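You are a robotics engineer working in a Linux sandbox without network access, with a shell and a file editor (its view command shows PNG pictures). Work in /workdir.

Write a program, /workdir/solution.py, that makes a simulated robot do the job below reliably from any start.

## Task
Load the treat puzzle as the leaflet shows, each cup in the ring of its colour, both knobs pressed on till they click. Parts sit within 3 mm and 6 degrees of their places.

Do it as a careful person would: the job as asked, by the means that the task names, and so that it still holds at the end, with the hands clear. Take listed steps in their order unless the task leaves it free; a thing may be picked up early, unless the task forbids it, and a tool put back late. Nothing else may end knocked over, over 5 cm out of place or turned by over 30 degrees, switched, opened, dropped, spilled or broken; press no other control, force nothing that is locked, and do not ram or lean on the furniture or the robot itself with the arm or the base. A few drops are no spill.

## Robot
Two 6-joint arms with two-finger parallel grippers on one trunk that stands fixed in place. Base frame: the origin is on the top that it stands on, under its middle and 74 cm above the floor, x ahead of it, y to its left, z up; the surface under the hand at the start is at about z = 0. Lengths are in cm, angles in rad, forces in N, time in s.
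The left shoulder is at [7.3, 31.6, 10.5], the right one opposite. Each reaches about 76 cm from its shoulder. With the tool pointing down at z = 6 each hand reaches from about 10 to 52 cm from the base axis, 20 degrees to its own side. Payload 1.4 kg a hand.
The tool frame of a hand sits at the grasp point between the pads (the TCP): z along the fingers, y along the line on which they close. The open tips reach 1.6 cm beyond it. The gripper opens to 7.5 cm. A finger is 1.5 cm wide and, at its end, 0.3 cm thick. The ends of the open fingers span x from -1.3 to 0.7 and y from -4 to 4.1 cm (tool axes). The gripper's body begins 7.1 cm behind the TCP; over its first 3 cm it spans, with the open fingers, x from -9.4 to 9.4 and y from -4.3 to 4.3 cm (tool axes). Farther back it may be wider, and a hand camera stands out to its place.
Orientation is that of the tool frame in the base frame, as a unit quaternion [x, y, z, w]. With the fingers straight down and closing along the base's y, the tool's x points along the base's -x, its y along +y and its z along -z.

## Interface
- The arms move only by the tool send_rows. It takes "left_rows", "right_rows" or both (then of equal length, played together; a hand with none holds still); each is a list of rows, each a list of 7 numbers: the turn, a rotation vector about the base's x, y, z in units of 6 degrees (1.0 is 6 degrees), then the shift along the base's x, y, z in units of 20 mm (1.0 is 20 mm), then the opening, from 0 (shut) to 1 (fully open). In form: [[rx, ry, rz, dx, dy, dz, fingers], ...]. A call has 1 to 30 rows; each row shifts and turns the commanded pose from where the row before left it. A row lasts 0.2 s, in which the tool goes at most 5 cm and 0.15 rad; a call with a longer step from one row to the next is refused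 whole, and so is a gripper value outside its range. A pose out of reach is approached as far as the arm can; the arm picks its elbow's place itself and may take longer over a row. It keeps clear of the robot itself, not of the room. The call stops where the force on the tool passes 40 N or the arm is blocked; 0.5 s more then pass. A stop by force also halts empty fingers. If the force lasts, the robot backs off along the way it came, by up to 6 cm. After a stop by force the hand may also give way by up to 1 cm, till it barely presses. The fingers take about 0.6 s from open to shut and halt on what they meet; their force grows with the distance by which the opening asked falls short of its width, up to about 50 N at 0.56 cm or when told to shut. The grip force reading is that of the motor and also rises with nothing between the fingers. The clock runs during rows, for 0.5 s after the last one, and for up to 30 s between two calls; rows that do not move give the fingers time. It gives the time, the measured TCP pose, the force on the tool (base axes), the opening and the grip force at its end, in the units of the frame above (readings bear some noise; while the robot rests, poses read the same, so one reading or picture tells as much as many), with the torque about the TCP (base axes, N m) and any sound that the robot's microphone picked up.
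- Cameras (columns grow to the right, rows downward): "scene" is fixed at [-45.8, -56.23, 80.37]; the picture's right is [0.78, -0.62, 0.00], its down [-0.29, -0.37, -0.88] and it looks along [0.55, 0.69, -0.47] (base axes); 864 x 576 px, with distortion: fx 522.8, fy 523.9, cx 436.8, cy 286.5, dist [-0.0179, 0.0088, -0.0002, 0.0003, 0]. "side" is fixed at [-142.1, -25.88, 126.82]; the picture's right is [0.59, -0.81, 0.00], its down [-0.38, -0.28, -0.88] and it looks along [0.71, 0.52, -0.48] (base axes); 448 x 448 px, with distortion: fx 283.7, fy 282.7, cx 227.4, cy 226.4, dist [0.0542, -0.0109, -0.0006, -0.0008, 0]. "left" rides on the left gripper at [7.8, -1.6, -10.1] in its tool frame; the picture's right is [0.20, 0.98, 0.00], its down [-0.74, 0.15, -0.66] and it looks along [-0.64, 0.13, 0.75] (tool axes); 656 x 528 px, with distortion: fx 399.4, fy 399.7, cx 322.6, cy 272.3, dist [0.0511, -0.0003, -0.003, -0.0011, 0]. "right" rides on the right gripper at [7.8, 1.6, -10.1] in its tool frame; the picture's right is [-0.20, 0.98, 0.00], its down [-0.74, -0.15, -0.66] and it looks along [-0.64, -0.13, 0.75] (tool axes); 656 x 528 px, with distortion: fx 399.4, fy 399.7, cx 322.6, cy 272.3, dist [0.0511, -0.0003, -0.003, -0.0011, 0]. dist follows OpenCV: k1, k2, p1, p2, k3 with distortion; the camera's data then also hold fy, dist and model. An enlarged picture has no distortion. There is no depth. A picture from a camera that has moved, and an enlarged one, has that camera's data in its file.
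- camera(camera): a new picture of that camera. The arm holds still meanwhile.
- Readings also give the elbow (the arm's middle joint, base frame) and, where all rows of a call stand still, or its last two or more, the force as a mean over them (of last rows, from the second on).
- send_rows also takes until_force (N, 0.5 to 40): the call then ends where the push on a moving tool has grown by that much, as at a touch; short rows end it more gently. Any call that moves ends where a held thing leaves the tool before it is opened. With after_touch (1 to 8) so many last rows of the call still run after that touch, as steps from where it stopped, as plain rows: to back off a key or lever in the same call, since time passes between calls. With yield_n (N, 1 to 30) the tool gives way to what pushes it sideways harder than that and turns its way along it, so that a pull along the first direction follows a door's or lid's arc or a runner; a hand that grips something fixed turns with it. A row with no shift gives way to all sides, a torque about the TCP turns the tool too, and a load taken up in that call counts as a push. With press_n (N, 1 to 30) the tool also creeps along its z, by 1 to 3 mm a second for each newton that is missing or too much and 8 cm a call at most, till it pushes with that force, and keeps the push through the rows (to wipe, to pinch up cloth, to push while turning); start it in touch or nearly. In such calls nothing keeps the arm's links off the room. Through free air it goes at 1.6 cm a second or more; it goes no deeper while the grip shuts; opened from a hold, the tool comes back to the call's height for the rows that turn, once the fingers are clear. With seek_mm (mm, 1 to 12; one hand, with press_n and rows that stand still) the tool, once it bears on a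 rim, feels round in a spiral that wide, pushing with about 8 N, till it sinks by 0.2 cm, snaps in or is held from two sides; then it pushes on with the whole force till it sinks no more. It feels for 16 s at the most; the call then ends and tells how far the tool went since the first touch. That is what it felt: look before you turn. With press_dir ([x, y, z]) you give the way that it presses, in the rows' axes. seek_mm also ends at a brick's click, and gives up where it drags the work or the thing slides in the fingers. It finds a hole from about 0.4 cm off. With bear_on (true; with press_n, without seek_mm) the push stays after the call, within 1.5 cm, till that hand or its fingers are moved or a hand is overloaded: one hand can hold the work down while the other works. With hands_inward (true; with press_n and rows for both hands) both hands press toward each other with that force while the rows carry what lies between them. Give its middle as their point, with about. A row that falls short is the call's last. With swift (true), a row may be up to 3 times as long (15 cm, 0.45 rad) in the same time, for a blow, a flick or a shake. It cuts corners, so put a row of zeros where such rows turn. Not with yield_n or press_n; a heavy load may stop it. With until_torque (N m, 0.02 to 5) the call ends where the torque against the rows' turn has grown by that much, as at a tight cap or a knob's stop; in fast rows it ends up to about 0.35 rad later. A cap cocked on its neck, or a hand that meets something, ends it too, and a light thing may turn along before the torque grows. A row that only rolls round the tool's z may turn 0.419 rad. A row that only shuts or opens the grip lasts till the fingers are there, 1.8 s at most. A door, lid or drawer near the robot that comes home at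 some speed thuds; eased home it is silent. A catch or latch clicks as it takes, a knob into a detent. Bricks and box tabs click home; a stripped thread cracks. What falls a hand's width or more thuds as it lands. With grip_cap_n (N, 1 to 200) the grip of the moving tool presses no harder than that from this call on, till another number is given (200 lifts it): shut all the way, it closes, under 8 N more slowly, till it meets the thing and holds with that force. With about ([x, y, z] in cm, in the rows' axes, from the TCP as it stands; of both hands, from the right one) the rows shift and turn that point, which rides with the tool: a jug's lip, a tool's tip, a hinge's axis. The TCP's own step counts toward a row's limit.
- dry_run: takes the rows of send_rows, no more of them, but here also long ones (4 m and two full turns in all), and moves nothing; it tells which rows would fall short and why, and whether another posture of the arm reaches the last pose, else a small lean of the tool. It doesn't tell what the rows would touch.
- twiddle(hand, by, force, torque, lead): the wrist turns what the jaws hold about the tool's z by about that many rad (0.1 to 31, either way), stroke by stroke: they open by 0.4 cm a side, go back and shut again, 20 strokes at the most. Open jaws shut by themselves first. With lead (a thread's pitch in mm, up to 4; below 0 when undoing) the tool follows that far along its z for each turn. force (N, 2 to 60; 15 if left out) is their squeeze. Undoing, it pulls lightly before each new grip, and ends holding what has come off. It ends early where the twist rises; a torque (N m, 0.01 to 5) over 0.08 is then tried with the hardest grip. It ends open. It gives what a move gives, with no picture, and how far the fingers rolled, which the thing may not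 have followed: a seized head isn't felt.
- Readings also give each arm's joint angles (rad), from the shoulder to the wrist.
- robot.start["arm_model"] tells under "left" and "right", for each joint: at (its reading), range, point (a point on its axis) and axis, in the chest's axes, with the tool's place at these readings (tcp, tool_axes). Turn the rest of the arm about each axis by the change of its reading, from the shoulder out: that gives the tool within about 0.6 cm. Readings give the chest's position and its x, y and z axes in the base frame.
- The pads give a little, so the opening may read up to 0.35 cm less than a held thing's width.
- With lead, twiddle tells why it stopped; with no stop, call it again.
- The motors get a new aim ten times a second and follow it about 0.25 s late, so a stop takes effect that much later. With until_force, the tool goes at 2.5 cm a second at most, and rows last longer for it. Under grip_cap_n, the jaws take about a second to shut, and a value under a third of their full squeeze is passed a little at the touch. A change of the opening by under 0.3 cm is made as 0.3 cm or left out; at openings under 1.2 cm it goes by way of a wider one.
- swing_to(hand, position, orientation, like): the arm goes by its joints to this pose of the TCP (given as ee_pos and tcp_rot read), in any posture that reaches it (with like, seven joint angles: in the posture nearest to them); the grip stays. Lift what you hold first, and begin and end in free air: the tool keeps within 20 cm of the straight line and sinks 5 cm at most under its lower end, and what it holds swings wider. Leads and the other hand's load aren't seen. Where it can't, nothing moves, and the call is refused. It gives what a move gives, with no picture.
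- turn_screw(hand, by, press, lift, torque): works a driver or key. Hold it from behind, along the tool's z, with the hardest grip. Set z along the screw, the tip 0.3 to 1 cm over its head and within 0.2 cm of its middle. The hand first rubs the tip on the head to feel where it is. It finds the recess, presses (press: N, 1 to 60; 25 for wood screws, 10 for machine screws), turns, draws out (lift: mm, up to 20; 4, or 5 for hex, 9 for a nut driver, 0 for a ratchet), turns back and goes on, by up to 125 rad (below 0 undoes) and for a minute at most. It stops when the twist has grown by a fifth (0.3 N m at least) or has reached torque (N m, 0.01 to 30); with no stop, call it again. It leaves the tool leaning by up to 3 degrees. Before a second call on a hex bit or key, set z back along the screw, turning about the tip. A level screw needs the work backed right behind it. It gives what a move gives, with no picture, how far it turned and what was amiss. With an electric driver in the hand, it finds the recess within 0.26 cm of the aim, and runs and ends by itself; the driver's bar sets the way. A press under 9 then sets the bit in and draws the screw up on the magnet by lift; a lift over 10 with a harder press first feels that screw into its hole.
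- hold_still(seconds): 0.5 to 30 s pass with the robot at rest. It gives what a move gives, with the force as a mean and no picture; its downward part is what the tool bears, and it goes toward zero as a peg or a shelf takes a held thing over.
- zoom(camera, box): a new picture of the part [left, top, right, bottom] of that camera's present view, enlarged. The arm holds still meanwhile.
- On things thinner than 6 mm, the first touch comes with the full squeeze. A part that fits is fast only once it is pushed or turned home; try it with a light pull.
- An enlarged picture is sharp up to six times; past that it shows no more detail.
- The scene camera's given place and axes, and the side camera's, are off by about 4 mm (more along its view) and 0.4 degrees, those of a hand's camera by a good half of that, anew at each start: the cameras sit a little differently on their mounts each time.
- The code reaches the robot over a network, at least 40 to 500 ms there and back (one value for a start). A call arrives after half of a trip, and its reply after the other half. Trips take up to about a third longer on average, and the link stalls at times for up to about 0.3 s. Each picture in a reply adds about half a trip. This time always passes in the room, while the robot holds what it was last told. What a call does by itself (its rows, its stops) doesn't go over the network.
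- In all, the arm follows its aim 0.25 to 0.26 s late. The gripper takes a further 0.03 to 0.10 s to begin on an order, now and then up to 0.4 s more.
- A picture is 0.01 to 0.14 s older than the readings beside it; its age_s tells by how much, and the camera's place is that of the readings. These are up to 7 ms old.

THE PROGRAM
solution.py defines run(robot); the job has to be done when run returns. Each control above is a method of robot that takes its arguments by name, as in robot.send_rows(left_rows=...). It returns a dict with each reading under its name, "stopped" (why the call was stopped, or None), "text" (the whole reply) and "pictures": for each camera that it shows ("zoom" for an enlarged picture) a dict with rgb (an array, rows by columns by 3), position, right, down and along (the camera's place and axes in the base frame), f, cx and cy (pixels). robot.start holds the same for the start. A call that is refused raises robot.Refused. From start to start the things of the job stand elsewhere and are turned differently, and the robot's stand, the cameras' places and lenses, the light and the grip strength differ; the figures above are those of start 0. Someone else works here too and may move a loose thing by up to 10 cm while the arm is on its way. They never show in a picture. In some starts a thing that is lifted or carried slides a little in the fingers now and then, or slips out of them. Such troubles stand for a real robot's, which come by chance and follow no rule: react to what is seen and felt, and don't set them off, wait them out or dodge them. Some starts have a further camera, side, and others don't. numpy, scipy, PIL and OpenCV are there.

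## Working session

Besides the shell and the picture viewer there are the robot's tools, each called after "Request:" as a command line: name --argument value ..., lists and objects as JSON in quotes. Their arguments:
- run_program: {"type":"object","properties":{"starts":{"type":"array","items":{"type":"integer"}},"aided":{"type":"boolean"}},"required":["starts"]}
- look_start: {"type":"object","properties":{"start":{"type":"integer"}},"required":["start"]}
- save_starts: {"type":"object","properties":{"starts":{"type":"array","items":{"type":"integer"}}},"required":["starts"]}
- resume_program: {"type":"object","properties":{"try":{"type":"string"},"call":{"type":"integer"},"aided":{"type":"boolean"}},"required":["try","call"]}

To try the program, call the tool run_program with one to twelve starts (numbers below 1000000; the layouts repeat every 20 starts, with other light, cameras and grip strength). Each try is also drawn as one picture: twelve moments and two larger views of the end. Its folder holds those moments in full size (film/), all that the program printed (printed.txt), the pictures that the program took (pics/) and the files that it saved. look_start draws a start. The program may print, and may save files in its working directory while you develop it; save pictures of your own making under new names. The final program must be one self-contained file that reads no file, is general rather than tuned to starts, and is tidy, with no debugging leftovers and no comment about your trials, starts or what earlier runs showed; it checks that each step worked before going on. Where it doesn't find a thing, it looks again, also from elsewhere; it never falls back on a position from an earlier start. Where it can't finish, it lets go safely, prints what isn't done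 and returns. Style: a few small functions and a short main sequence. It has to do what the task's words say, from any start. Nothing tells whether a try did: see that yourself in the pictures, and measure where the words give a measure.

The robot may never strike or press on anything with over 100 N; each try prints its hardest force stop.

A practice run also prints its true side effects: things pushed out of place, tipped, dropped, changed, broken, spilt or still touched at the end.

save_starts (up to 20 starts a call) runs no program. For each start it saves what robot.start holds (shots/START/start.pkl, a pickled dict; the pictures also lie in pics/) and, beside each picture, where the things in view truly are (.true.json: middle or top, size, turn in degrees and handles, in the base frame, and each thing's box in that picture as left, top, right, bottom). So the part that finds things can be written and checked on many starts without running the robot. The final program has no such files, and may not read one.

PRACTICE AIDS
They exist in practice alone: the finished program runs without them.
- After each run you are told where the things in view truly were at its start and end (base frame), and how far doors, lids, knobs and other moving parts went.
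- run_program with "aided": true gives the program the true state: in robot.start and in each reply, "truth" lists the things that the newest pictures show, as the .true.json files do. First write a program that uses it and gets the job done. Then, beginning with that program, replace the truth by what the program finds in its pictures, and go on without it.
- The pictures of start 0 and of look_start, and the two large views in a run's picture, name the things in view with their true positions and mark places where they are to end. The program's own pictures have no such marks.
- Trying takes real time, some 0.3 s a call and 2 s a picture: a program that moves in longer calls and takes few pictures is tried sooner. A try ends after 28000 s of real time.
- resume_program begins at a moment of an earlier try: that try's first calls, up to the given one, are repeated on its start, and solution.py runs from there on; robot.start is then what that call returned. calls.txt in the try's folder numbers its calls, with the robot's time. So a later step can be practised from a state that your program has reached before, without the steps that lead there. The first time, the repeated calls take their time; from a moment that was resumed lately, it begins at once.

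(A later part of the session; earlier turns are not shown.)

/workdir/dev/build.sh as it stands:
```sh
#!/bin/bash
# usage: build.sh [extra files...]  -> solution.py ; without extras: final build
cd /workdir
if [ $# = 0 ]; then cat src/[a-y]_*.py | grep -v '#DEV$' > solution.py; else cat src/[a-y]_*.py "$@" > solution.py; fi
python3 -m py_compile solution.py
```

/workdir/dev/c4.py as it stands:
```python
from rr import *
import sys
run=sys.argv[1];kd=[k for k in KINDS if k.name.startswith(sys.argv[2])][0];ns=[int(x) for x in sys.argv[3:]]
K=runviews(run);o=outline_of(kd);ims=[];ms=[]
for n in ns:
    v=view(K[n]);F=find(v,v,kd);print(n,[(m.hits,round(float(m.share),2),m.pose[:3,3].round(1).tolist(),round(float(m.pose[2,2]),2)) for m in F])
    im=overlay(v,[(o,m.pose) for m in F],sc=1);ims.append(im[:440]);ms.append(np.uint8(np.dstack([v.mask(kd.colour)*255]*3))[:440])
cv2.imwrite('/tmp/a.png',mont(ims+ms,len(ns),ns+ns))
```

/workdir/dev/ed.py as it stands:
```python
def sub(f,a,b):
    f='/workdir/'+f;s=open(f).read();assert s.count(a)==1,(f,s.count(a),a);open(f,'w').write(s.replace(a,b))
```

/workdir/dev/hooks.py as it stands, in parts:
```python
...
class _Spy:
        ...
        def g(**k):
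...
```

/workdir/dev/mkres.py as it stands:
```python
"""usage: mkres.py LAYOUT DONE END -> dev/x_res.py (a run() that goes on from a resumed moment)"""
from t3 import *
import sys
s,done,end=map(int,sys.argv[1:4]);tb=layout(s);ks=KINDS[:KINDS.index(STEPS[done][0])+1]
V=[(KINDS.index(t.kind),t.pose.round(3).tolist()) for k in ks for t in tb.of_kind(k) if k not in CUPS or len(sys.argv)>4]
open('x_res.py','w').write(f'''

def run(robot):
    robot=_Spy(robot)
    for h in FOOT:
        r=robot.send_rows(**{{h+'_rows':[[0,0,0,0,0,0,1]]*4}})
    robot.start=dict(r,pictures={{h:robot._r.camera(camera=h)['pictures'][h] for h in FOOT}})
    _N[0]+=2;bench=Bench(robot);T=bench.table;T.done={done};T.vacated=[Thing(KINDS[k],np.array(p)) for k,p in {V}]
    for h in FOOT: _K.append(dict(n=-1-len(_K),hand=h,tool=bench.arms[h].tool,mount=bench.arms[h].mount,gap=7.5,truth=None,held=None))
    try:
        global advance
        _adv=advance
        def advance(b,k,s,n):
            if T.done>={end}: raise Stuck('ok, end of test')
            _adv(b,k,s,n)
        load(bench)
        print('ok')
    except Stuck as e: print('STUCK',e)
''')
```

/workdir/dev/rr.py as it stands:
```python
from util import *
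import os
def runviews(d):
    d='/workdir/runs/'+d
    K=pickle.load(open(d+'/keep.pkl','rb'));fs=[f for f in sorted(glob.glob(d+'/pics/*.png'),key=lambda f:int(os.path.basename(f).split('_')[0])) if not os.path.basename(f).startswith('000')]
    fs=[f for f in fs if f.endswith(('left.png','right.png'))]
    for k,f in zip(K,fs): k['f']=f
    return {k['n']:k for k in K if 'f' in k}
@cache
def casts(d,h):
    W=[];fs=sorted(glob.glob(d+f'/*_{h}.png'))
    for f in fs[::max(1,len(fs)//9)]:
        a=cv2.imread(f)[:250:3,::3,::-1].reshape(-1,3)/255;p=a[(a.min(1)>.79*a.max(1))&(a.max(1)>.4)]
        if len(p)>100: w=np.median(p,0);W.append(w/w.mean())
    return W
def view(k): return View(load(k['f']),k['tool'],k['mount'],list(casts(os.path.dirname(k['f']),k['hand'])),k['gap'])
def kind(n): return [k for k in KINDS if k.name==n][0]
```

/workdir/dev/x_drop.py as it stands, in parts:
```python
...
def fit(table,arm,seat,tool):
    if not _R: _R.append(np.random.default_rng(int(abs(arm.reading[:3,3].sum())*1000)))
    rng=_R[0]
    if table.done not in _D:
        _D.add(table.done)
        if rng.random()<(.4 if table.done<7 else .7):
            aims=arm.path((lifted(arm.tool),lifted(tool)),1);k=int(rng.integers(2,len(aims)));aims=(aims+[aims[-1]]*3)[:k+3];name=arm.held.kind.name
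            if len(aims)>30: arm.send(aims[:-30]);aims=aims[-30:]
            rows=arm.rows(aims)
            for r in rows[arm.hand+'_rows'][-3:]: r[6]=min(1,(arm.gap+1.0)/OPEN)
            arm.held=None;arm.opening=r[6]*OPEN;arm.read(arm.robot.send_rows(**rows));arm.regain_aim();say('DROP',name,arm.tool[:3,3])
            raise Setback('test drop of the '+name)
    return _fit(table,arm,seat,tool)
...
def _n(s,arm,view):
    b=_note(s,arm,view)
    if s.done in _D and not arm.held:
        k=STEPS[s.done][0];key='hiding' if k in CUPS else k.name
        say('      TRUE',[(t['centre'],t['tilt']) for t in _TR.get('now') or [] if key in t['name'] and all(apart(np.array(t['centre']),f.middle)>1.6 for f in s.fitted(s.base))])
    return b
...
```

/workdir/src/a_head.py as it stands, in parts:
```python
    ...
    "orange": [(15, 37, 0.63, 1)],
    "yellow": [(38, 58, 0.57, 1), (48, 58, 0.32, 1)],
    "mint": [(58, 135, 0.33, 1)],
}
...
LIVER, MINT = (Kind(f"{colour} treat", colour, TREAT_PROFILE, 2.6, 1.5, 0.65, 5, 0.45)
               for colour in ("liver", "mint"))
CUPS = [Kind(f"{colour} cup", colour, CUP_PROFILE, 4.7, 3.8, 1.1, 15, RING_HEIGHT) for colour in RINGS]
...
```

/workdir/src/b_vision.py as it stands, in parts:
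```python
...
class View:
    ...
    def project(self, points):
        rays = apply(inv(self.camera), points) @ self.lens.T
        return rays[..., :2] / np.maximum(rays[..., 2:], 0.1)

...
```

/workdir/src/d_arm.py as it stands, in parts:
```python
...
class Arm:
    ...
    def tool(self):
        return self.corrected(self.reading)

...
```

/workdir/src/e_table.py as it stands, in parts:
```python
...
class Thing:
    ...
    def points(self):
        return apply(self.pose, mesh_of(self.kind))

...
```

View /tmp/a.png

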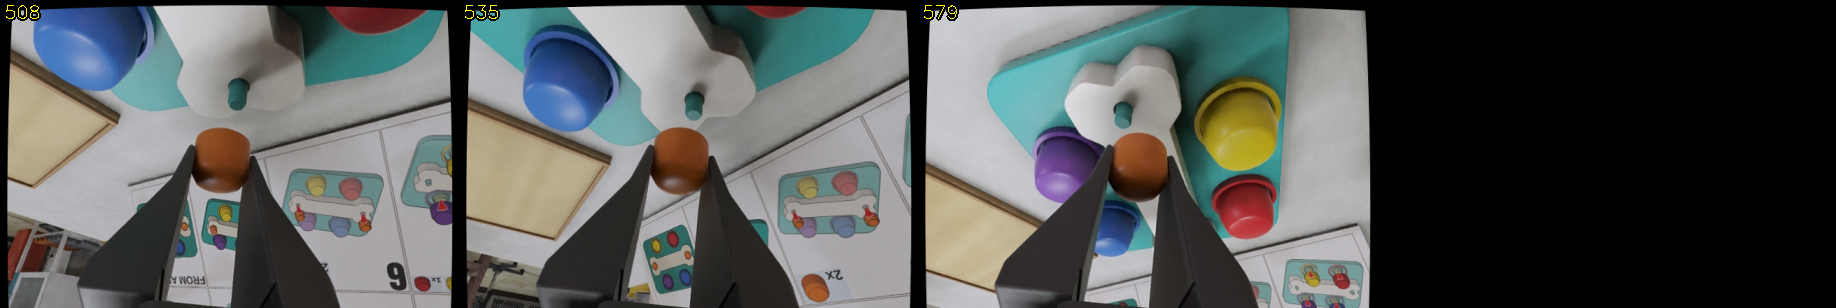

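```bash
cd /workdir/dev; python3 mkres.py 18 9 10 x; cd ..; dev/build.sh dev/hooks.py dev/x_res.py; tail -22 solution.py | cut -c1-160
```

```text
        t=min(c,key=lambda t:norm(apply(inv(B),t['centre'])-m));say('      truth: est-true mm',10*(m-apply(inv(B),t['centre'])),'tilt',t['tilt'],'base',b[0]['ce

Table.done=property(lambda s:STEPS.index(s.todo[0]) if s.todo else 14,lambda s,v:setattr(s,'todo',list(STEPS[v:])))
def find(v,t,k): return find_bone(v,True) if k is BONE else find_turned(v,t,k)


def run(robot):
    robot=_Spy(robot)
    for h in FOOT:
        r=robot.send_rows(**{h+'_rows':[[0,0,0,0,0,0,1]]*4})
    robot.start=dict(r,pictures={h:robot._r.camera(camera=h)['pictures'][h] for h in FOOT})
    _N[0]+=2;bench=Bench(robot);T=bench.table;T.done=9;T.vacated=[Thing(KINDS[k],np.array(p)) for k,p in [(0, [[0.921, -0.391, 0.0, 34.7], [0.391, 0.921, 0.0, 3
    for h in FOOT: _K.append(dict(n=-1-len(_K),hand=h,tool=bench.arms[h].tool,mount=bench.arms[h].mount,gap=7.5,truth=None,held=None))
    try:
        global advance
        _adv=advance
        def advance(b,k,s,n):
            if T.done>=10: raise Stuck('ok, end of test')
            _adv(b,k,s,n)
        load(bench)
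        print('ok')
    except Stuck as e: print('STUCK',e)
```

Request:
resume_program --try "018_start118" --call 436 --aided true

```text
start 118: the program ran to its end; ended at 905 s after 103 calls; force stops 0; side effects: none; picture: runs/025_start118/film.png
truly, at the start (base frame, cm): puzzle base middle [33.2, 3.5, 2.9], turned -92.0 degrees; mint treat middle [41.2, 35.0, 1.6], turned 13.0 degrees; liver treat middle [34.7, 30.0, 1.6], turned 23.0 degrees; mint treat middle [39.6, 25.5, 1.6], turned 165.0 degrees; liver treat middle [35.9, 37.6, 1.6], turned 132.0 degrees; mint treat middle [23.1, 32.4, 1.6], turned -160.0 degrees; liver treat middle [23.5, 18.0, 0.8], turned 98.0 degrees; mint treat middle [28.6, 23.0, 1.6], turned 16.0 degrees; hiding cup middle [27.2, -15.9, 2.7], turned -106.0 degrees; hiding cup middle [24.9, -33.1, 2.7], turned 5.0 degrees; hiding cup middle [14.4, -15.3, 1.9], turned 60.0 degrees; bone cover middle [38.3, -24.0, 2.1], turned -90.0 degrees; lock knob middle [23.1, 40.5, 2.1], turned -90.0 degrees; lock knob middle [34.3, 22.4, 2.1], turned 67.0 degrees; treat parts board middle [30.5, 33.0, 0.6], turned -90.0 degrees; cup parts board middle [30.5, -24.0, 0.6], turned -90.0 degrees
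truly, at the end (base frame, cm): puzzle base middle [33.2, 3.5, 2.9], turned -92.0 degrees; mint treat middle [39.7, -1.4, 2.6], turned -50.0 degrees; liver treat middle [33.4, 7.9, 2.6], turned -24.0 degrees; mint treat middle [40.0, 7.9, 2.6], turned 132.0 degrees; liver treat middle [33.2, 3.5, 2.6], turned 55.0 degrees; mint treat middle [26.5, -0.8, 2.6], turned 167.0 degrees; liver treat middle [33.1, -0.8, 2.6], turned 125.0 degrees; mint treat middle [26.6, 8.4, 2.6], turned -18.0 degrees; hiding cup middle [27.2, -15.9, 2.7], turned -106.0 degrees; hiding cup middle [26.7, 8.4, 3.7], turned 46.0 degrees; hiding cup middle [26.3, -0.8, 3.7], turned -159.0 degrees; hiding cup middle [14.4, -15.3, 1.9], turned 60.0 degrees; bone cover middle [33.2, 3.6, 3.1], turned -92.0 degrees; lock knob middle [23.1, 40.5, 2.1], turned -90.0 degrees; lock knob middle [34.3, 22.4, 2.1], turned 67.0 degrees; treat parts board middle [30.5, 33.0, 0.6], turned -90.0 degrees
Trying again: the yellow cup is not where it was seen
STUCK ok, end of test
```

```bash
cd /workdir; grep -vE "lower|base [0-9]|sight|truth|miss" runs/025_start118/log.txt | cut -c1-170
```

```text
#9 754s LOOK left [24.  0.] [21.9  3.4]
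#10 754s    seen left blue[ 27.1 -15.4   0.8] purp[ 14.3 -14.7  -0.1]
#13 765s LOOK right [33.5  4. ] [25.9 -5.3]
#14 765s    seen right 
#16 772s LOOK right [ 24. -35.] [ 23.6 -31. ]
#17 772s    seen right 
#19 780s LOOK right [ 24. -22.] [ 24.2 -26. ]
#20 780s    seen right yell[ 14.5 -24.8   0.2] blue[ 27.4 -15.9   0.7]
#21 780s DRY right hand would fall short: row 19, 20, 21, 22 (row 19: the arm would meet the robot's body; short by 1.4 cm and 0.0 rad; no clea
#23 780s PLAN yellow cup True right 1.8 tilt 8 [ 14.7 -24.8   3. ] -15 [26.7 -1.   4.6] 146 tilt 8
#25 787s    seen right blue[ 27.2 -16.4   0.1] purp[ 14.2 -15.6  -0.1]
#25 787s SETBACK the yellow cup is not where it was seen
#29 792s    seen right purp[ 14.2 -15.7  -0.1] yell[ 14.4 -25.3  -0.2]
#30 792s DRY right hand would fall short: row 8, 9, 10 (row 8: the arm would meet the robot's body; short by 0.7 cm and 0.0 rad; no clear postu
#31 792s DRY right hand would fall short: row 4, 5, 6, 7, 8, 9, 10 (row 4: the arm would meet the robot's body; short by 0.3 cm and 0.052 rad; 
#32 792s DRY right hand would fall short: row 16, 17, 18, 19, 20, 21, 22, 23 (row 16: the arm would meet the robot's body; short by 0.1 cm and 
#48 792s PLAN yellow cup False right 2.3 tilt 8 [ 14.5 -25.3   2.6] -15 [ 25.  -33.    3.6] 65 tilt 8
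#50 806s    seen right blue[ 27.2 -16.4   0.1] purp[ 14.1 -15.7  -0.2] yell[ 14.3 -25.3  -0.2]
#53 812s    pick [0.7 2.1 0.3] 58 0.81
#56 818s    pick [-0.7  0.7 -0.1] 53 0.74
#58 822s    open [-0.1  0.1  0.1] 6.14
#59 824s    shut [-0.   0.8 -0.3] 4.58
#75 855s    seen right yell[ 24.9 -33.1   1. ]
#77 855s PLAN yellow cup True right -0.1 tilt 0 [ 24.9 -33.1   3.7] -15 [26.8 -1.1  4.5] 11 tilt 0
#79 861s    seen right yell[ 24.8 -33.3   0.7]
#83 868s    pick [ 0.5  1.3 -0.3] 72 1.0
#85 872s    pick [ 1.1  0.5 -0.6] 69 0.96
#86 874s    open [-0.1 -0.   0.2] 6.26
#87 877s    shut [-1.2 -0.3 -1.7] 4.59
#91 884s    held [ 0.5 -0.1  0.3] [-0.1  0.   0. ] 29 32 0.69 
#91 884s    seen right blue[ 26.8 -15.5   0.8]
#99 898s    seated? [-0.6  0.1  0.3]
#103 904s RESULT yellow cup [ 0. -1. -0.] 16 1.0
```

```bash
cd /workdir/dev; ls ../runs/025_start118/pics | grep png | head -5; python3 - <<'E'
from ed import sub
sub('dev/rr.py',"    for k,f in zip(K,fs): k['f']=f","    if K[0]['n']<0: fs=fs[len(fs)-len(K):]\n    for k,f in zip(K,fs): k['f']=f")
E
python3 c4.py 025_start118 yellow 25 50 56 91
```

```text
487_right.png
490_left.png
491_right.png
497_left.png
501_right.png
25 []
50 [(63, 0.88, [14.3, -25.3, -0.2], 1.0)]
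56 [(52, 0.72, [14.3, -25.1, -0.2], 1.0)]
91 []
```

View /tmp/a.png

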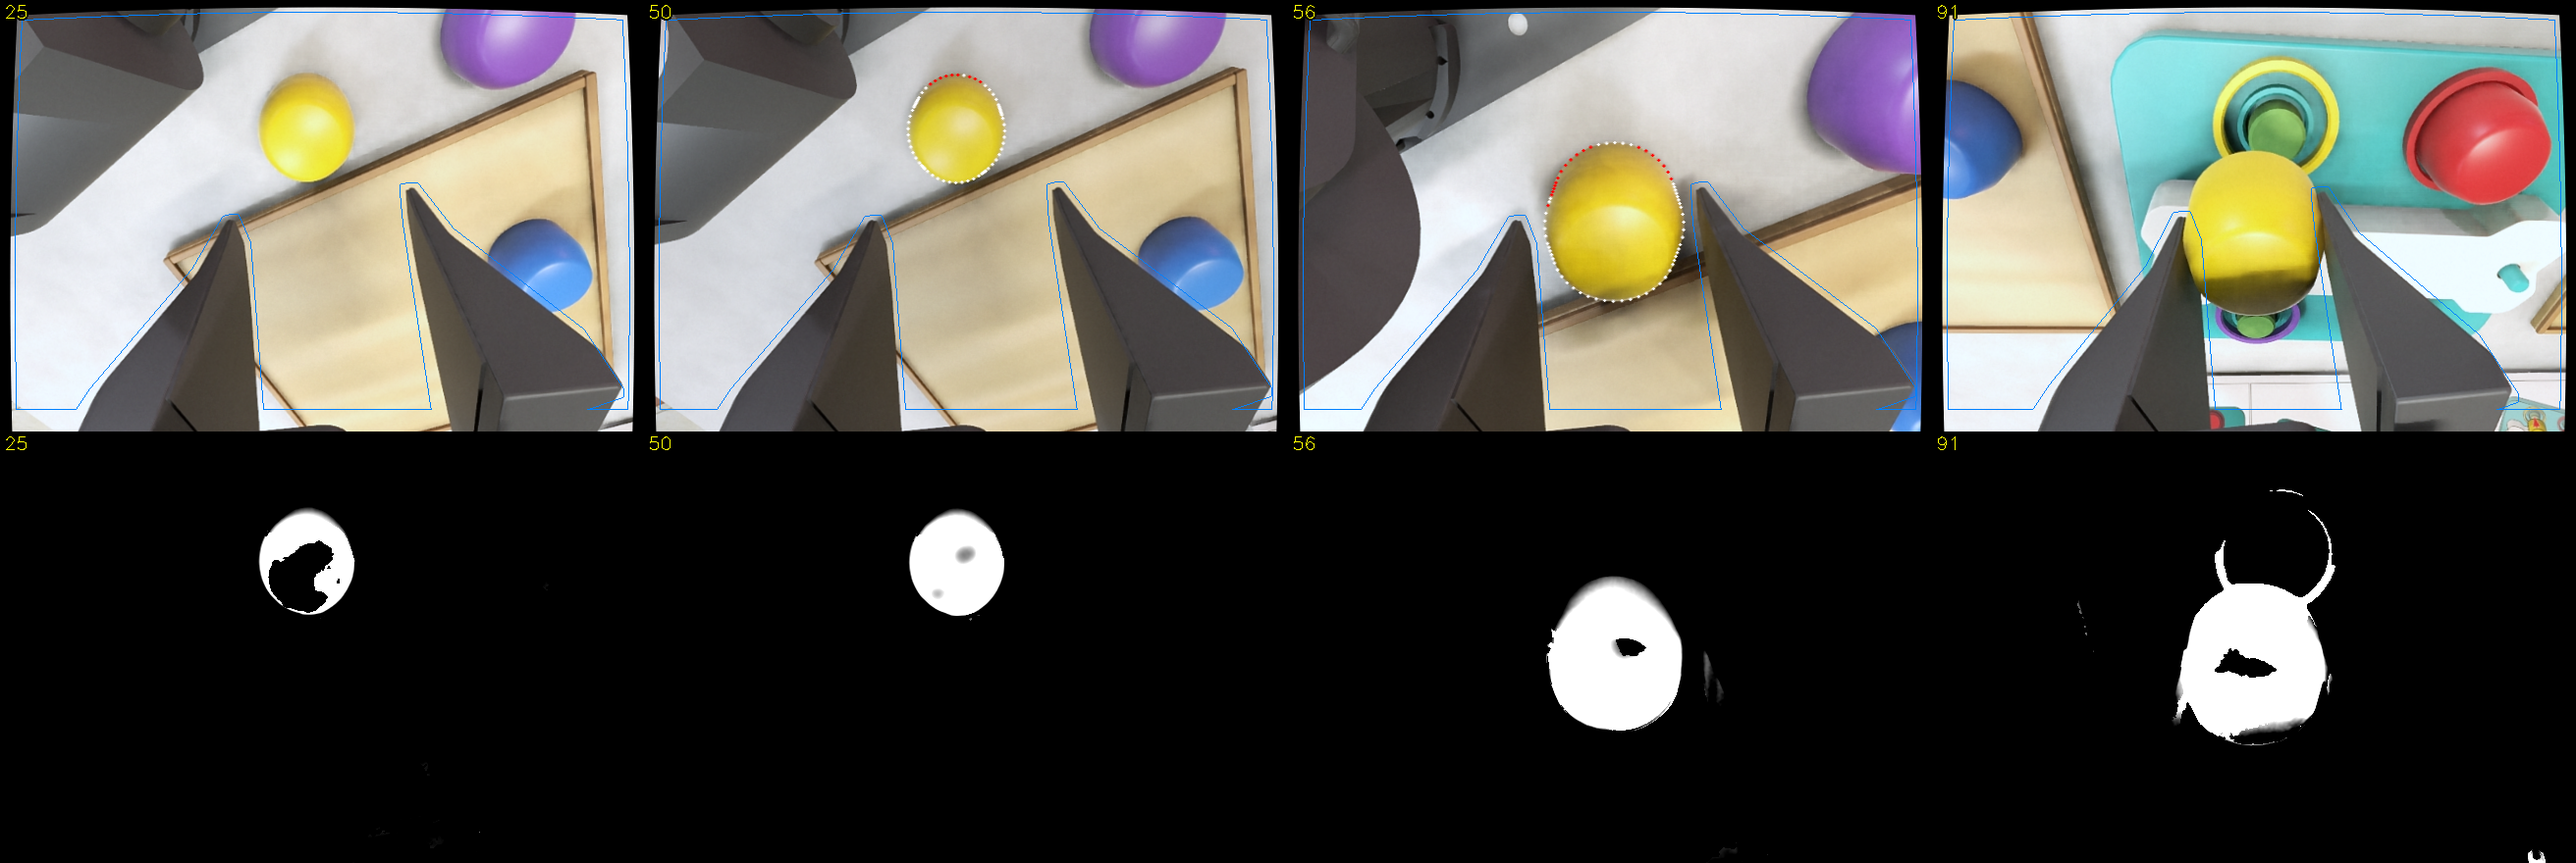

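```bash
cd /workdir/dev; cat > h1.py <<'E'
from rr import *
import sys
for run in sys.argv[1:]:
    K=runviews(run);P={MINT:[],CUPS[1]:[]}
    for n,k in K.items():
        if k['held'] and (kd:=kind(k['held'][0])) in P:
            v=view(k);m=np.zeros(v.clear.shape,np.uint8);cv2.fillConvexPoly(m,cv2.convexHull(np.int32(v.project(Thing(kd,v.tool@k['held'][1]).points()))),1);m=cv2.erode(m,np.ones((15,15)))*v.clear
            P[kd].append(v.hsv[m>0])
    o=run
    for kd,p in P.items():
        if p:
            p=np.vstack(p);q=p[(p[:,0]>56)&(p[:,0]<70)&(p[:,1]>.33)];o+=f' | {kd.colour} hue {np.percentile(p[:,0],(1,5,50,95,99)).round()} amb {len(q)/len(p):.2f} v {np.percentile(q[:,2],(5,50,95)).round(2) if len(q) else 0}'
    print(o)
v=view(runviews('025_start118')[25]);print(v.hsv[120:180:15,300],v.brightness)
E
python3 h1.py $(cd ../runs; ls -d 024* 025*)
```

```text
024_start203 | mint hue [ 87.  91. 100. 106. 109.] amb 0.00 v 0 | yellow hue [43. 46. 50. 53. 54.] amb 0.00 v 0
024_start205 | mint hue [ 85.  89.  97. 102. 105.] amb 0.00 v 0 | yellow hue [44. 45. 48. 53. 55.] amb 0.00 v [0.25 0.3  0.47]
024_start207 | mint hue [ 86.  89.  96. 100. 102.] amb 0.00 v 0 | yellow hue [47. 48. 52. 54. 56.] amb 0.01 v [0.49 0.54 0.64]
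024_start209 | mint hue [ 82.  87.  96. 102. 107.] amb 0.00 v 0 | yellow hue [40. 41. 44. 47. 48.] amb 0.00 v 0
024_start213 | mint hue [ 87.  89.  94. 101. 103.] amb 0.00 v 0 | yellow hue [45. 48. 53. 54. 54.] amb 0.00 v 0
024_start214 | mint hue [ 83.  90. 100. 105. 109.] amb 0.00 v 0 | yellow hue [44. 45. 49. 51. 52.] amb 0.00 v 0
024_start216 | mint hue [ 85.  90.  99. 103. 106.] amb 0.00 v 0 | yellow hue [46. 47. 51. 53. 55.] amb 0.01 v [0.28 0.32 0.41]
024_start218 | mint hue [ 88.  90.  95. 100. 103.] amb 0.00 v 0 | yellow hue [45. 47. 53. 55. 55.] amb 0.00 v 0
025_start118 | yellow hue [46. 48. 53. 60. 64.] amb 0.20 v [0.94 0.94 0.97]
[[57.43  0.61  0.94]
 [59.41  0.59  0.94]
 [61.27  0.53  0.95]
 [66.24  0.37  0.98]] 0.879999
```

```bash
cd /workdir/dev; python3 - <<'E'
from ed import sub
sub('src/a_head.py','"yellow": [(38, 58, 0.57, 1), (48, 58, 0.32, 1)]','"yellow": [(38, 48, 0.57, 1), (48, 68, 0.32, 1)]')
sub('src/a_head.py','"mint": [(58, 135','"mint": [(68, 135')
sub('dev/x_drop.py','(.4 if table.done<7 else .7)','(.15 if table.done<7 else .8 if table.done==7 else .6)')
sub('dev/x_drop.py','if s.done in _D and not arm.held:','if s.done in _D and s.todo and not arm.held:')
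E
python3 c4.py 025_start118 yellow 25; cd ..; dev/build.sh dev/hooks.py dev/x_drop.py
```

```text
25 [(65, 0.9, [14.4, -25.3, -0.2], 1.0)]
```

Request:
run_program --starts '[40,42,44,46,48,52]' --aided true

```text
start 40: the program ran to its end; ended at 953 s after 681 calls; force stops 0; side effects: none; picture: runs/026_start40/film.png
truly, at the start (base frame, cm): puzzle base middle [31.4, 13.5, 2.9], turned -168.0 degrees; mint treat middle [36.6, 50.8, 1.6], turned 28.0 degrees; liver treat middle [23.8, 51.2, 1.6], turned 75.0 degrees; mint treat middle [20.4, 42.2, 1.6], turned -16.0 degrees; liver treat middle [27.1, 35.2, 1.6], turned 59.0 degrees; mint treat middle [30.6, 52.5, 1.6], turned -38.0 degrees; liver treat middle [37.0, 34.3, 1.6], turned -103.0 degrees; mint treat middle [25.6, 43.2, 1.6], turned -128.0 degrees; hiding cup middle [30.1, -12.0, 2.7], turned -90.0 degrees; hiding cup middle [29.3, -18.4, 2.7], turned -13.0 degrees; hiding cup middle [8.9, -7.2, 1.9], turned 41.0 degrees; hiding cup middle [13.3, -20.2, 1.9], turned 121.0 degrees; bone cover middle [38.4, -17.1, 2.1], turned -90.0 degrees; lock knob middle [41.8, 48.9, 2.1], turned 153.0 degrees; lock knob middle [21.5, 35.3, 2.1], turned 82.0 degrees; treat parts board middle [30.7, 43.3, 0.6], turned -95.0 degrees
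truly, at the end (base frame, cm): puzzle base middle [31.4, 13.5, 2.9], turned -168.0 degrees; mint treat middle [28.3, 6.1, 2.6], turned 9.0 degrees; liver treat middle [31.4, 13.5, 2.6], turned 25.0 degrees; mint treat middle [34.6, 21.0, 2.6], turned -155.0 degrees; liver treat middle [35.6, 14.5, 2.6], turned -65.0 degrees; mint treat middle [25.6, 19.0, 2.6], turned -114.0 degrees; liver treat middle [27.2, 12.6, 2.6], turned -109.0 degrees; mint treat middle [37.3, 8.1, 2.6], turned -104.0 degrees; hiding cup middle [29.9, -12.1, 2.7], turned -91.0 degrees; hiding cup middle [37.6, -7.0, 2.9], turned -14.0 degrees; hiding cup middle [8.9, -7.2, 1.9], turned 41.0 degrees; hiding cup middle [13.3, -20.2, 1.9], turned 121.0 degrees; bone cover middle [31.4, 13.6, 3.1], turned -168.0 degrees; lock knob middle [41.8, 49.0, 2.1], turned 153.0 degrees; lock knob middle [21.5, 35.3, 2.1], turned 82.0 degrees; treat parts board middle [30.7, 43.3, 0.6], turned -95.0 degrees
Trying again: test drop of the bone
Trying again: test drop of the red cup
Trying again: something is in the hand's way
Trying again: the red cup needs another grip
Trying again: something is in the hand's way
Trying again: something is in the hand's way
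Trying again: the red cup is not where it was seen
Trying again: the red cup needs another grip
Stopped: the red cup could not be fitted. Not fitted: red cup, yellow cup, blue cup, purple cup, knob, knob

start 42: the program ran to its end; ended at 1013 s after 738 calls; force stops 0; side effects: none; picture: runs/026_start42/film.png
truly, at the start (base frame, cm): puzzle base middle [20.9, 9.2, 2.9], turned -100.0 degrees; mint treat middle [38.3, 39.0, 1.6], turned -134.0 degrees; liver treat middle [36.2, 32.5, 1.6], turned 96.0 degrees; mint treat middle [23.9, 27.4, 1.6], turned 129.0 degrees; mint treat middle [42.8, 21.3, 0.8], turned -65.0 degrees; liver treat middle [30.7, 30.2, 1.6], turned -90.0 degrees; hiding cup middle [30.6, -12.6, 2.7], turned 143.0 degrees; hiding cup middle [28.6, -25.4, 2.7], turned 73.0 degrees; hiding cup middle [13.9, -11.7, 1.9], turned -118.0 degrees; hiding cup middle [20.8, -24.5, 2.7], turned 29.0 degrees; bone cover middle [37.3, -23.1, 2.1], turned -98.0 degrees; lock knob middle [19.8, 43.8, 2.1], turned -25.0 degrees; cup parts board middle [29.6, -21.9, 0.6], turned -98.0 degrees; treat parts board middle [30.5, 38.0, 0.6], turned -90.0 degrees; puzzle leaflet middle [59.8, 10.6, 13.3], turned -92.0 degrees
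truly, at the end (base frame, cm): puzzle base middle [20.9, 9.2, 2.9], turned -100.0 degrees; hiding cup middle [28.3, 12.5, 3.7], turned 159.0 degrees; hiding cup middle [15.2, 14.9, 3.7], turned 122.0 degrees; hiding cup middle [13.6, 5.9, 3.7], turned -172.0 degrees; hiding cup middle [26.5, 3.5, 3.7], turned -153.0 degrees; bone cover middle [20.9, 9.2, 3.1], turned -100.0 degrees; lock knob middle [22.5, 17.9, 5.7], turned -153.0 degrees; lock knob middle [25.4, 14.5, 4.9], turned 111.0 degrees; treat parts board middle [30.5, 38.0, 0.6], turned -90.0 degrees; cup parts board middle [29.6, -21.9, 0.6], turned -98.0 degrees
Trying again: the liver treat has moved
Trying again: test drop of the bone
Trying again: test drop of the red cup
Trying again: test drop of the purple cup
Trying again: test drop of the knob
Trying again: test drop of the knob
Trying again: the knob is not where it was seen
Trying again: the knob needs another grip
Trying again: the knob is not where it was seen
Trying again: the knob is not where it was seen
Trying again: the knob needs another grip
Trying again: the knob needs another grip
Trying again: the knob needs another grip
Trying again: the knob needs another grip
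Trying again: the knob needs another grip
Trying again: the knob needs another grip
Trying again: the knob needs another grip
Stopped: the knob could not be fitted. Not fitted: knob

start 44: the program ran to its end; ended at 822 s after 604 calls; force stops 0; side effects: none; picture: runs/026_start44/film.png
truly, at the start (base frame, cm): puzzle base middle [34.3, 14.3, 2.9], turned 84.0 degrees; mint treat middle [38.9, 50.8, 1.6], turned 50.0 degrees; liver treat middle [40.0, 44.6, 1.6], turned 42.0 degrees; mint treat middle [32.9, 42.7, 1.6], turned -112.0 degrees; liver treat middle [27.9, 48.9, 1.6], turned -63.0 degrees; mint treat middle [27.9, 40.7, 1.6], turned 61.0 degrees; liver treat middle [35.7, 34.9, 1.6], turned -46.0 degrees; mint treat middle [23.4, 43.0, 1.6], turned -86.0 degrees; hiding cup middle [29.5, -6.4, 2.7], turned 160.0 degrees; hiding cup middle [32.8, -23.8, 2.7], turned -73.0 degrees; hiding cup middle [10.1, -12.6, 1.9], turned -60.0 degrees; hiding cup middle [23.8, -14.9, 2.7], turned -71.0 degrees; bone cover middle [39.6, -15.2, 2.1], turned -85.0 degrees; lock knob middle [21.3, 52.0, 2.1], turned -13.0 degrees; lock knob middle [21.7, 38.3, 2.1], turned -30.0 degrees; treat parts board middle [30.6, 43.5, 0.6], turned -86.0 degrees
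truly, at the end (base frame, cm): puzzle base middle [34.3, 14.3, 2.9], turned 84.0 degrees; mint treat middle [28.1, 19.5, 2.6], turned 45.0 degrees; liver treat middle [34.4, 14.4, 2.6], turned -69.0 degrees; mint treat middle [41.3, 18.2, 2.6], turned 107.0 degrees; liver treat middle [34.6, 18.7, 2.6], turned 144.0 degrees; mint treat middle [40.4, 9.0, 2.6], turned 101.0 degrees; liver treat middle [33.8, 9.9, 2.6], turned -21.0 degrees; mint treat middle [27.2, 10.3, 2.6], turned -121.0 degrees; hiding cup middle [29.5, -6.4, 2.7], turned 160.0 degrees; hiding cup middle [32.8, -23.8, 2.7], turned -73.0 degrees; hiding cup middle [10.1, -12.6, 1.9], turned -60.0 degrees; hiding cup middle [23.8, -14.9, 2.7], turned -71.0 degrees; bone cover middle [36.3, 8.6, 4.6], turned -85.0 degrees; lock knob middle [21.7, 38.3, 2.1], turned -30.0 degrees; treat parts board middle [30.6, 43.5, 0.6], turned -86.0 degrees; cup parts board middle [31.8, -15.9, 0.6], turned -85.0 degrees
Trying again: test drop of the liver treat
Trying again: test drop of the bone
Trying again: the bone is not where it was seen
Trying again: no way to take the bone
Trying again: the bone is not where it was seen
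Trying again: no way to take the bone
Trying again: the bone is not where it was seen
Trying again: the bone is not where it was seen
Trying again: the bone is not where it was seen
Trying again: the bone is not where it was seen
Trying again: the bone is not where it was seen
Trying again: no way to take the bone
Trying again: the bone is not where it was seen
Stopped: the bone could not be fitted. Not fitted: bone, red cup, yellow cup, blue cup, purple cup, knob, knob

start 46: the program ran to its end; ended at 1840 s after 1092 calls; force stops 0; side effects: none; picture: runs/026_start46/film.png
truly, at the start (base frame, cm): puzzle base middle [34.4, 26.2, 2.9], turned -91.0 degrees; mint treat middle [35.1, 44.2, 1.6], turned -110.0 degrees; liver treat middle [23.2, 44.3, 1.6], turned 142.0 degrees; mint treat middle [33.4, 50.1, 1.6], turned 80.0 degrees; liver treat middle [28.2, 43.5, 1.6], turned 36.0 degrees; mint treat middle [27.8, 50.6, 1.6], turned 23.0 degrees; liver treat middle [41.2, 47.6, 1.6], turned -135.0 degrees; mint treat middle [20.0, 54.8, 1.6], turned 36.0 degrees; hiding cup middle [26.8, 5.3, 2.7], turned -5.0 degrees; hiding cup middle [30.2, -9.0, 2.7], turned -90.0 degrees; hiding cup middle [10.0, 0.4, 1.9], turned 156.0 degrees; hiding cup middle [7.7, -8.9, 1.9], turned -135.0 degrees; bone cover middle [38.3, -4.0, 2.1], turned -90.0 degrees; lock knob middle [20.1, 60.1, 2.1], turned -114.0 degrees; lock knob middle [21.9, 49.0, 2.1], turned -171.0 degrees; treat parts board middle [30.5, 53.0, 0.6], turned -90.0 degrees
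truly, at the end (base frame, cm): puzzle base middle [34.4, 26.2, 2.9], turned -91.0 degrees; mint treat middle [41.1, 30.6, 2.6], turned -165.0 degrees; liver treat middle [34.3, 21.9, 2.6], turned -108.0 degrees; mint treat middle [41.0, 21.4, 2.6], turned 40.0 degrees; liver treat middle [34.5, 26.1, 2.6], turned -49.0 degrees; mint treat middle [27.7, 21.8, 2.6], turned -3.0 degrees; liver treat middle [34.4, 30.6, 2.6], turned 152.0 degrees; mint treat middle [27.9, 30.9, 2.6], turned -34.0 degrees; hiding cup middle [41.0, 30.7, 3.7], turned -166.0 degrees; hiding cup middle [27.9, 31.0, 3.7], turned -16.0 degrees; hiding cup middle [27.6, 21.8, 3.7], turned -108.0 degrees; hiding cup middle [40.8, 21.4, 3.7], turned 32.0 degrees; bone cover middle [34.4, 26.2, 3.1], turned -91.0 degrees; lock knob middle [34.6, 35.0, 5.7], turned 162.0 degrees; lock knob middle [41.3, 47.5, 2.2], turned -3.0 degrees; treat parts board middle [30.5, 53.0, 0.6], turned -90.0 degrees
Trying again: the liver treat is not where it was seen
Trying again: test drop of the bone
Trying again: test drop of the red cup
Trying again: the red cup needs another grip
Trying again: the red cup needs another grip
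Trying again: the red cup needs another grip
Trying again: the red cup needs another grip
Trying again: the red cup has moved
Trying again: the base is not where it was seen
Trying again: test drop of the blue cup
Trying again: test drop of the purple cup
Trying again: test drop of the knob
Trying again: test drop of the knob
Trying again: the knob is not where it was seen
Trying again: the knob needs another grip
Trying again: the knob needs another grip
Trying again: the knob needs another grip
Trying again: the knob needs another grip
Trying again: the knob needs another grip
Trying again: the knob needs another grip
Trying again: the knob needs another grip
Trying again: the knob needs another grip
Stopped: the knob could not be fitted. Not fitted: knob

start 48: the program ran to its end; ended at 1823 s after 1050 calls; force stops 0; side effects: none; picture: runs/026_start48/film.png
truly, at the start (base frame, cm): puzzle base middle [30.0, 6.8, 2.9], turned 1.0 degrees; mint treat middle [38.8, 40.6, 1.6], turned 0.0 degrees; liver treat middle [39.5, 28.9, 1.6], turned 37.0 degrees; mint treat middle [34.1, 25.0, 1.6], turned 175.0 degrees; liver treat middle [20.2, 36.1, 1.6], turned 15.0 degrees; mint treat middle [28.1, 36.5, 1.6], turned 92.0 degrees; liver treat middle [34.6, 33.4, 1.6], turned -50.0 degrees; mint treat middle [20.2, 31.1, 1.6], turned 1.0 degrees; hiding cup middle [29.5, -18.3, 2.7], turned -82.0 degrees; hiding cup middle [31.1, -28.2, 2.7], turned -82.0 degrees; hiding cup middle [20.7, -15.9, 2.7], turned -128.0 degrees; hiding cup middle [22.6, -31.9, 2.7], turned 51.0 degrees; bone cover middle [38.4, -22.1, 2.1], turned -82.0 degrees; lock knob middle [22.1, 40.9, 2.1], turned -90.0 degrees; lock knob middle [29.4, 25.6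, 2.1], turned -65.0 degrees; treat parts board middle [29.4, 33.4, 0.6], turned -90.0 degrees
truly, at the end (base frame, cm): puzzle base middle [27.4, -1.6, 3.5], turned 25.0 degrees; mint treat middle [34.4, -5.5, 3.3], turned -46.0 degrees; liver treat middle [27.4, -1.5, 3.2], turned 36.0 degrees; mint treat middle [20.5, 2.5, 3.1], turned 158.0 degrees; liver treat middle [31.5, 0.4, 3.1], turned -166.0 degrees; mint treat middle [26.0, -9.4, 3.6], turned 135.0 degrees; liver treat middle [23.4, -3.3, 3.3], turned -74.0 degrees; mint treat middle [28.9, 6.3, 2.8], turned -123.0 degrees; hiding cup middle [29.5, -18.3, 2.7], turned -82.0 degrees; hiding cup middle [31.1, -28.2, 2.7], turned -82.0 degrees; hiding cup middle [20.5, -18.7, 2.7], turned -151.0 degrees; hiding cup middle [22.6, -31.9, 2.7], turned 51.0 degrees; bone cover middle [39.1, -27.1, 2.3], turned -83.0 degrees; lock knob middle [22.0, 40.7, 2.1], turned -91.0 degrees; lock knob middle [29.2, 25.4, 2.1], turned -66.0 degrees; treat parts board middle [29.3, 33.2, 0.6], turned -91.0 degrees
Trying again: test drop of the mint treat
Trying again: the bone is not where it was seen
Trying again: test drop of the bone
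Trying again: something is in the hand's way
Trying again: the base is not where it was seen
Trying again: the bone does not go in
Trying again: the bone does not go in
Trying again: the bone does not go in
Trying again: the bone does not go in
Trying again: the bone does not go in
Trying again: the bone does not go in
Trying again: the bone does not go in
Stopped: the bone could not be fitted. Not fitted: bone, red cup, yellow cup, blue cup, purple cup, knob, knob

start 52: the program ran to its end; ended at 1240 s after 754 calls; force stops 0; side effects: none; picture: runs/026_start52/film.png
truly, at the start (base frame, cm): puzzle base middle [31.3, 3.9, 2.9], turned -94.0 degrees; mint treat middle [38.7, 42.3, 1.6], turned -121.0 degrees; liver treat middle [30.9, 25.5, 1.6], turned -177.0 degrees; mint treat middle [25.8, 22.8, 1.6], turned -115.0 degrees; liver treat middle [41.2, 33.3, 1.6], turned 113.0 degrees; mint treat middle [26.0, 42.6, 1.6], turned -169.0 degrees; liver treat middle [17.2, 18.7, 0.8], turned -91.0 degrees; mint treat middle [36.7, 25.6, 1.6], turned 72.0 degrees; hiding cup middle [31.2, -19.0, 2.7], turned -90.0 degrees; hiding cup middle [31.0, -26.4, 2.7], turned 53.0 degrees; hiding cup middle [12.7, -16.9, 1.9], turned 175.0 degrees; hiding cup middle [23.3, -14.9, 2.7], turned 136.0 degrees; bone cover middle [39.5, -24.0, 2.1], turned -90.0 degrees; lock knob middle [25.6, 29.0, 2.1], turned 175.0 degrees; cup parts board middle [31.7, -24.0, 0.6], turned -90.0 degrees; treat parts board middle [30.5, 33.0, 0.6], turned -90.0 degrees
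truly, at the end (base frame, cm): puzzle base middle [31.3, 3.9, 2.9], turned -94.0 degrees; hiding cup middle [38.1, 8.1, 3.7], turned 101.0 degrees; hiding cup middle [25.1, 9.0, 3.7], turned 65.0 degrees; hiding cup middle [24.4, -0.2, 3.7], turned 156.0 degrees; hiding cup middle [37.4, -1.2, 3.7], turned 129.0 degrees; bone cover middle [31.3, 4.0, 3.1], turned -94.0 degrees; lock knob middle [30.6, -4.9, 5.7], turned 68.0 degrees; lock knob middle [31.9, 12.7, 5.7], turned 111.0 degrees; treat parts board middle [30.9, 33.3, 0.6], turned -89.0 degrees; cup parts board middle [31.7, -24.0, 0.6], turned -90.0 degrees; mane ring middle [21.3, -50.7, -18.6], turned -90.0 degrees; poodle neck middle [33.0, -51.3, -17.6], turned -90.0 degrees; head parts board middle [30.5, -42.5, -19.6], turned -90.0 degrees; poodle tail middle [40.5, -51.3, -17.4], turned -90.0 degrees
Trying again: test drop of the bone
Trying again: the blue cup has not stayed in its seat
Trying again: test drop of the knob
Trying again: the knob needs another grip
Trying again: the knob needs another grip
The puzzle is loaded.
```

```bash
cd /workdir; cat > dev/g.sh <<'E'
#!/bin/bash
# g.sh RUN 'DROP bone' nth lines
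n=$(grep -n "$2" /workdir/runs/$1/log.txt | sed -n "${3}p" | cut -d: -f1)
tail -n +$n /workdir/runs/$1/log.txt | grep -vE "  lower|  base [0-9]|  sight|truth:|  miss|DRY" | sed -E 's/ [0-9]+s / /; s/ +/ /g' | head -$4 | cut -c1-170
E
chmod +x dev/g.sh; dev/g.sh 026_start48 'DROP bone' 1 42
```

```text
#306 DROP bone [23.8 2.2 10.6]
#306 SETBACK test drop of the bone
#310 seen right bone[30.3 -7.6 1.2]L0.99
#310 TRUE [([31.2, -8.3, 2.0], 167)]
#324 PLAN bone False right 2.7 tilt -2 [33.2 -6.9 3.7] 7 [ 38.5 -24.6 2.9] 97 tilt 1
#326 seen right bone[30.7 -8.2 0.5]L0.97
#326 TRUE [([31.2, -8.3, 2.0], 167)]
#333 pick [-0. 1.3 -0.6] 80 0.81
#335 pick [ 0.4 0.6 -0.4] 75 0.73
#337 open [ 1.2 -0.8 0.8] 6.05
#338 shut [ 0.7 -0.9 0.8] 4.55
#352 seen right bone[ 38.5 -27.9 0.7] red [ 30.7 -28. 0.6]
#352 TRUE [([38.8, -27.8, 2.4], 179)]
#354 PLAN bone True right 1.2 tilt -1 [ 38.6 -27.9 3.2] -83 [19.6 5.6 4.3] -2 tilt 0
#356 seen right purp[ 22.5 -32.2 0.8] bone[ 39. -28.4 0.8] red [ 31.1 -28.7 0.5]
#356 TRUE [([38.8, -27.8, 2.4], 179)]
#361 pick [ 0.1 3.5 -0.7] 96 0.83
#363 pick [-0. -0.4 -0. ] 93 0.83
#364 open [-0.6 -0.5 -0.7] 6.07
#365 shut [-0.5 -0.5 -0.8] 4.55
#369 held [ 0.5 -0.1 0.2] [-0. -0.2 -0.4] 53 58 0.83 
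#369 seen right blue[ 28.1 -17.6 1.2]
#381 STRAIN [ -1.1 -3.5 -15. ] [-1.3 -0.2 4.7]
#382 STRAIN [ -1.2 -3.4 -15.8] [-0.6 0.2 4.8]
#383 STRAIN [ -1.2 -3.3 -17.7] [1.6 1.5 9.5]
#384 STRAIN [ -1.2 -3.6 -20.7] [ 1.8 0.9 10.8]
#385 STRAIN [ -0.9 -3.9 -23.6] [ 2.4 2. 12.3]
#386 STRAIN [ -0.7 -4.3 -26.4] [ 2.7 2. 13.8]
#387 SETBACK something is in the hand's way
#388 STRAIN [-0.6 6.1 16. ] [-1.4 -2.6 -9.4]
#397 STRAIN [ -0.1 -4.9 -15.5] [ 0.2 -1.3 9.7]
#398 STRAIN [ -0. -5.1 -18.2] [-0.2 -2.2 10.6]
#403 seen right purp[ 22.5 -32.1 0.7] bone[ 38.7 -28.1 0.7] red [ 31.1 -28.6 0.4]
#403 TRUE [([38.6, -27.7, 2.4], 179)]
#405 PLAN bone True right 1.4 tilt 5 [ 38.7 -28.2 3.2] -83 [19.2 5.7 4.4] 178 tilt 8
#407 seen right purp[ 22.4 -32.3 0.6] bone[ 38.6 -28.3 0.6] red [ 31. -28.7 0.4]
#407 TRUE [([38.6, -27.7, 2.4], 179)]
#414 pick [0.8 3.2 0.5] 94 0.82
#416 pick [ 0.1 0.3 -0.4] 87 0.94
#418 open [ 3.5 -0.2 2.8] 6.08
#419 shut [3.4 0.1 3. ] 4.55
#424 held [-0.1 -0.2 -0. ] [0. 0. 0.] 46 43 0.9 
```

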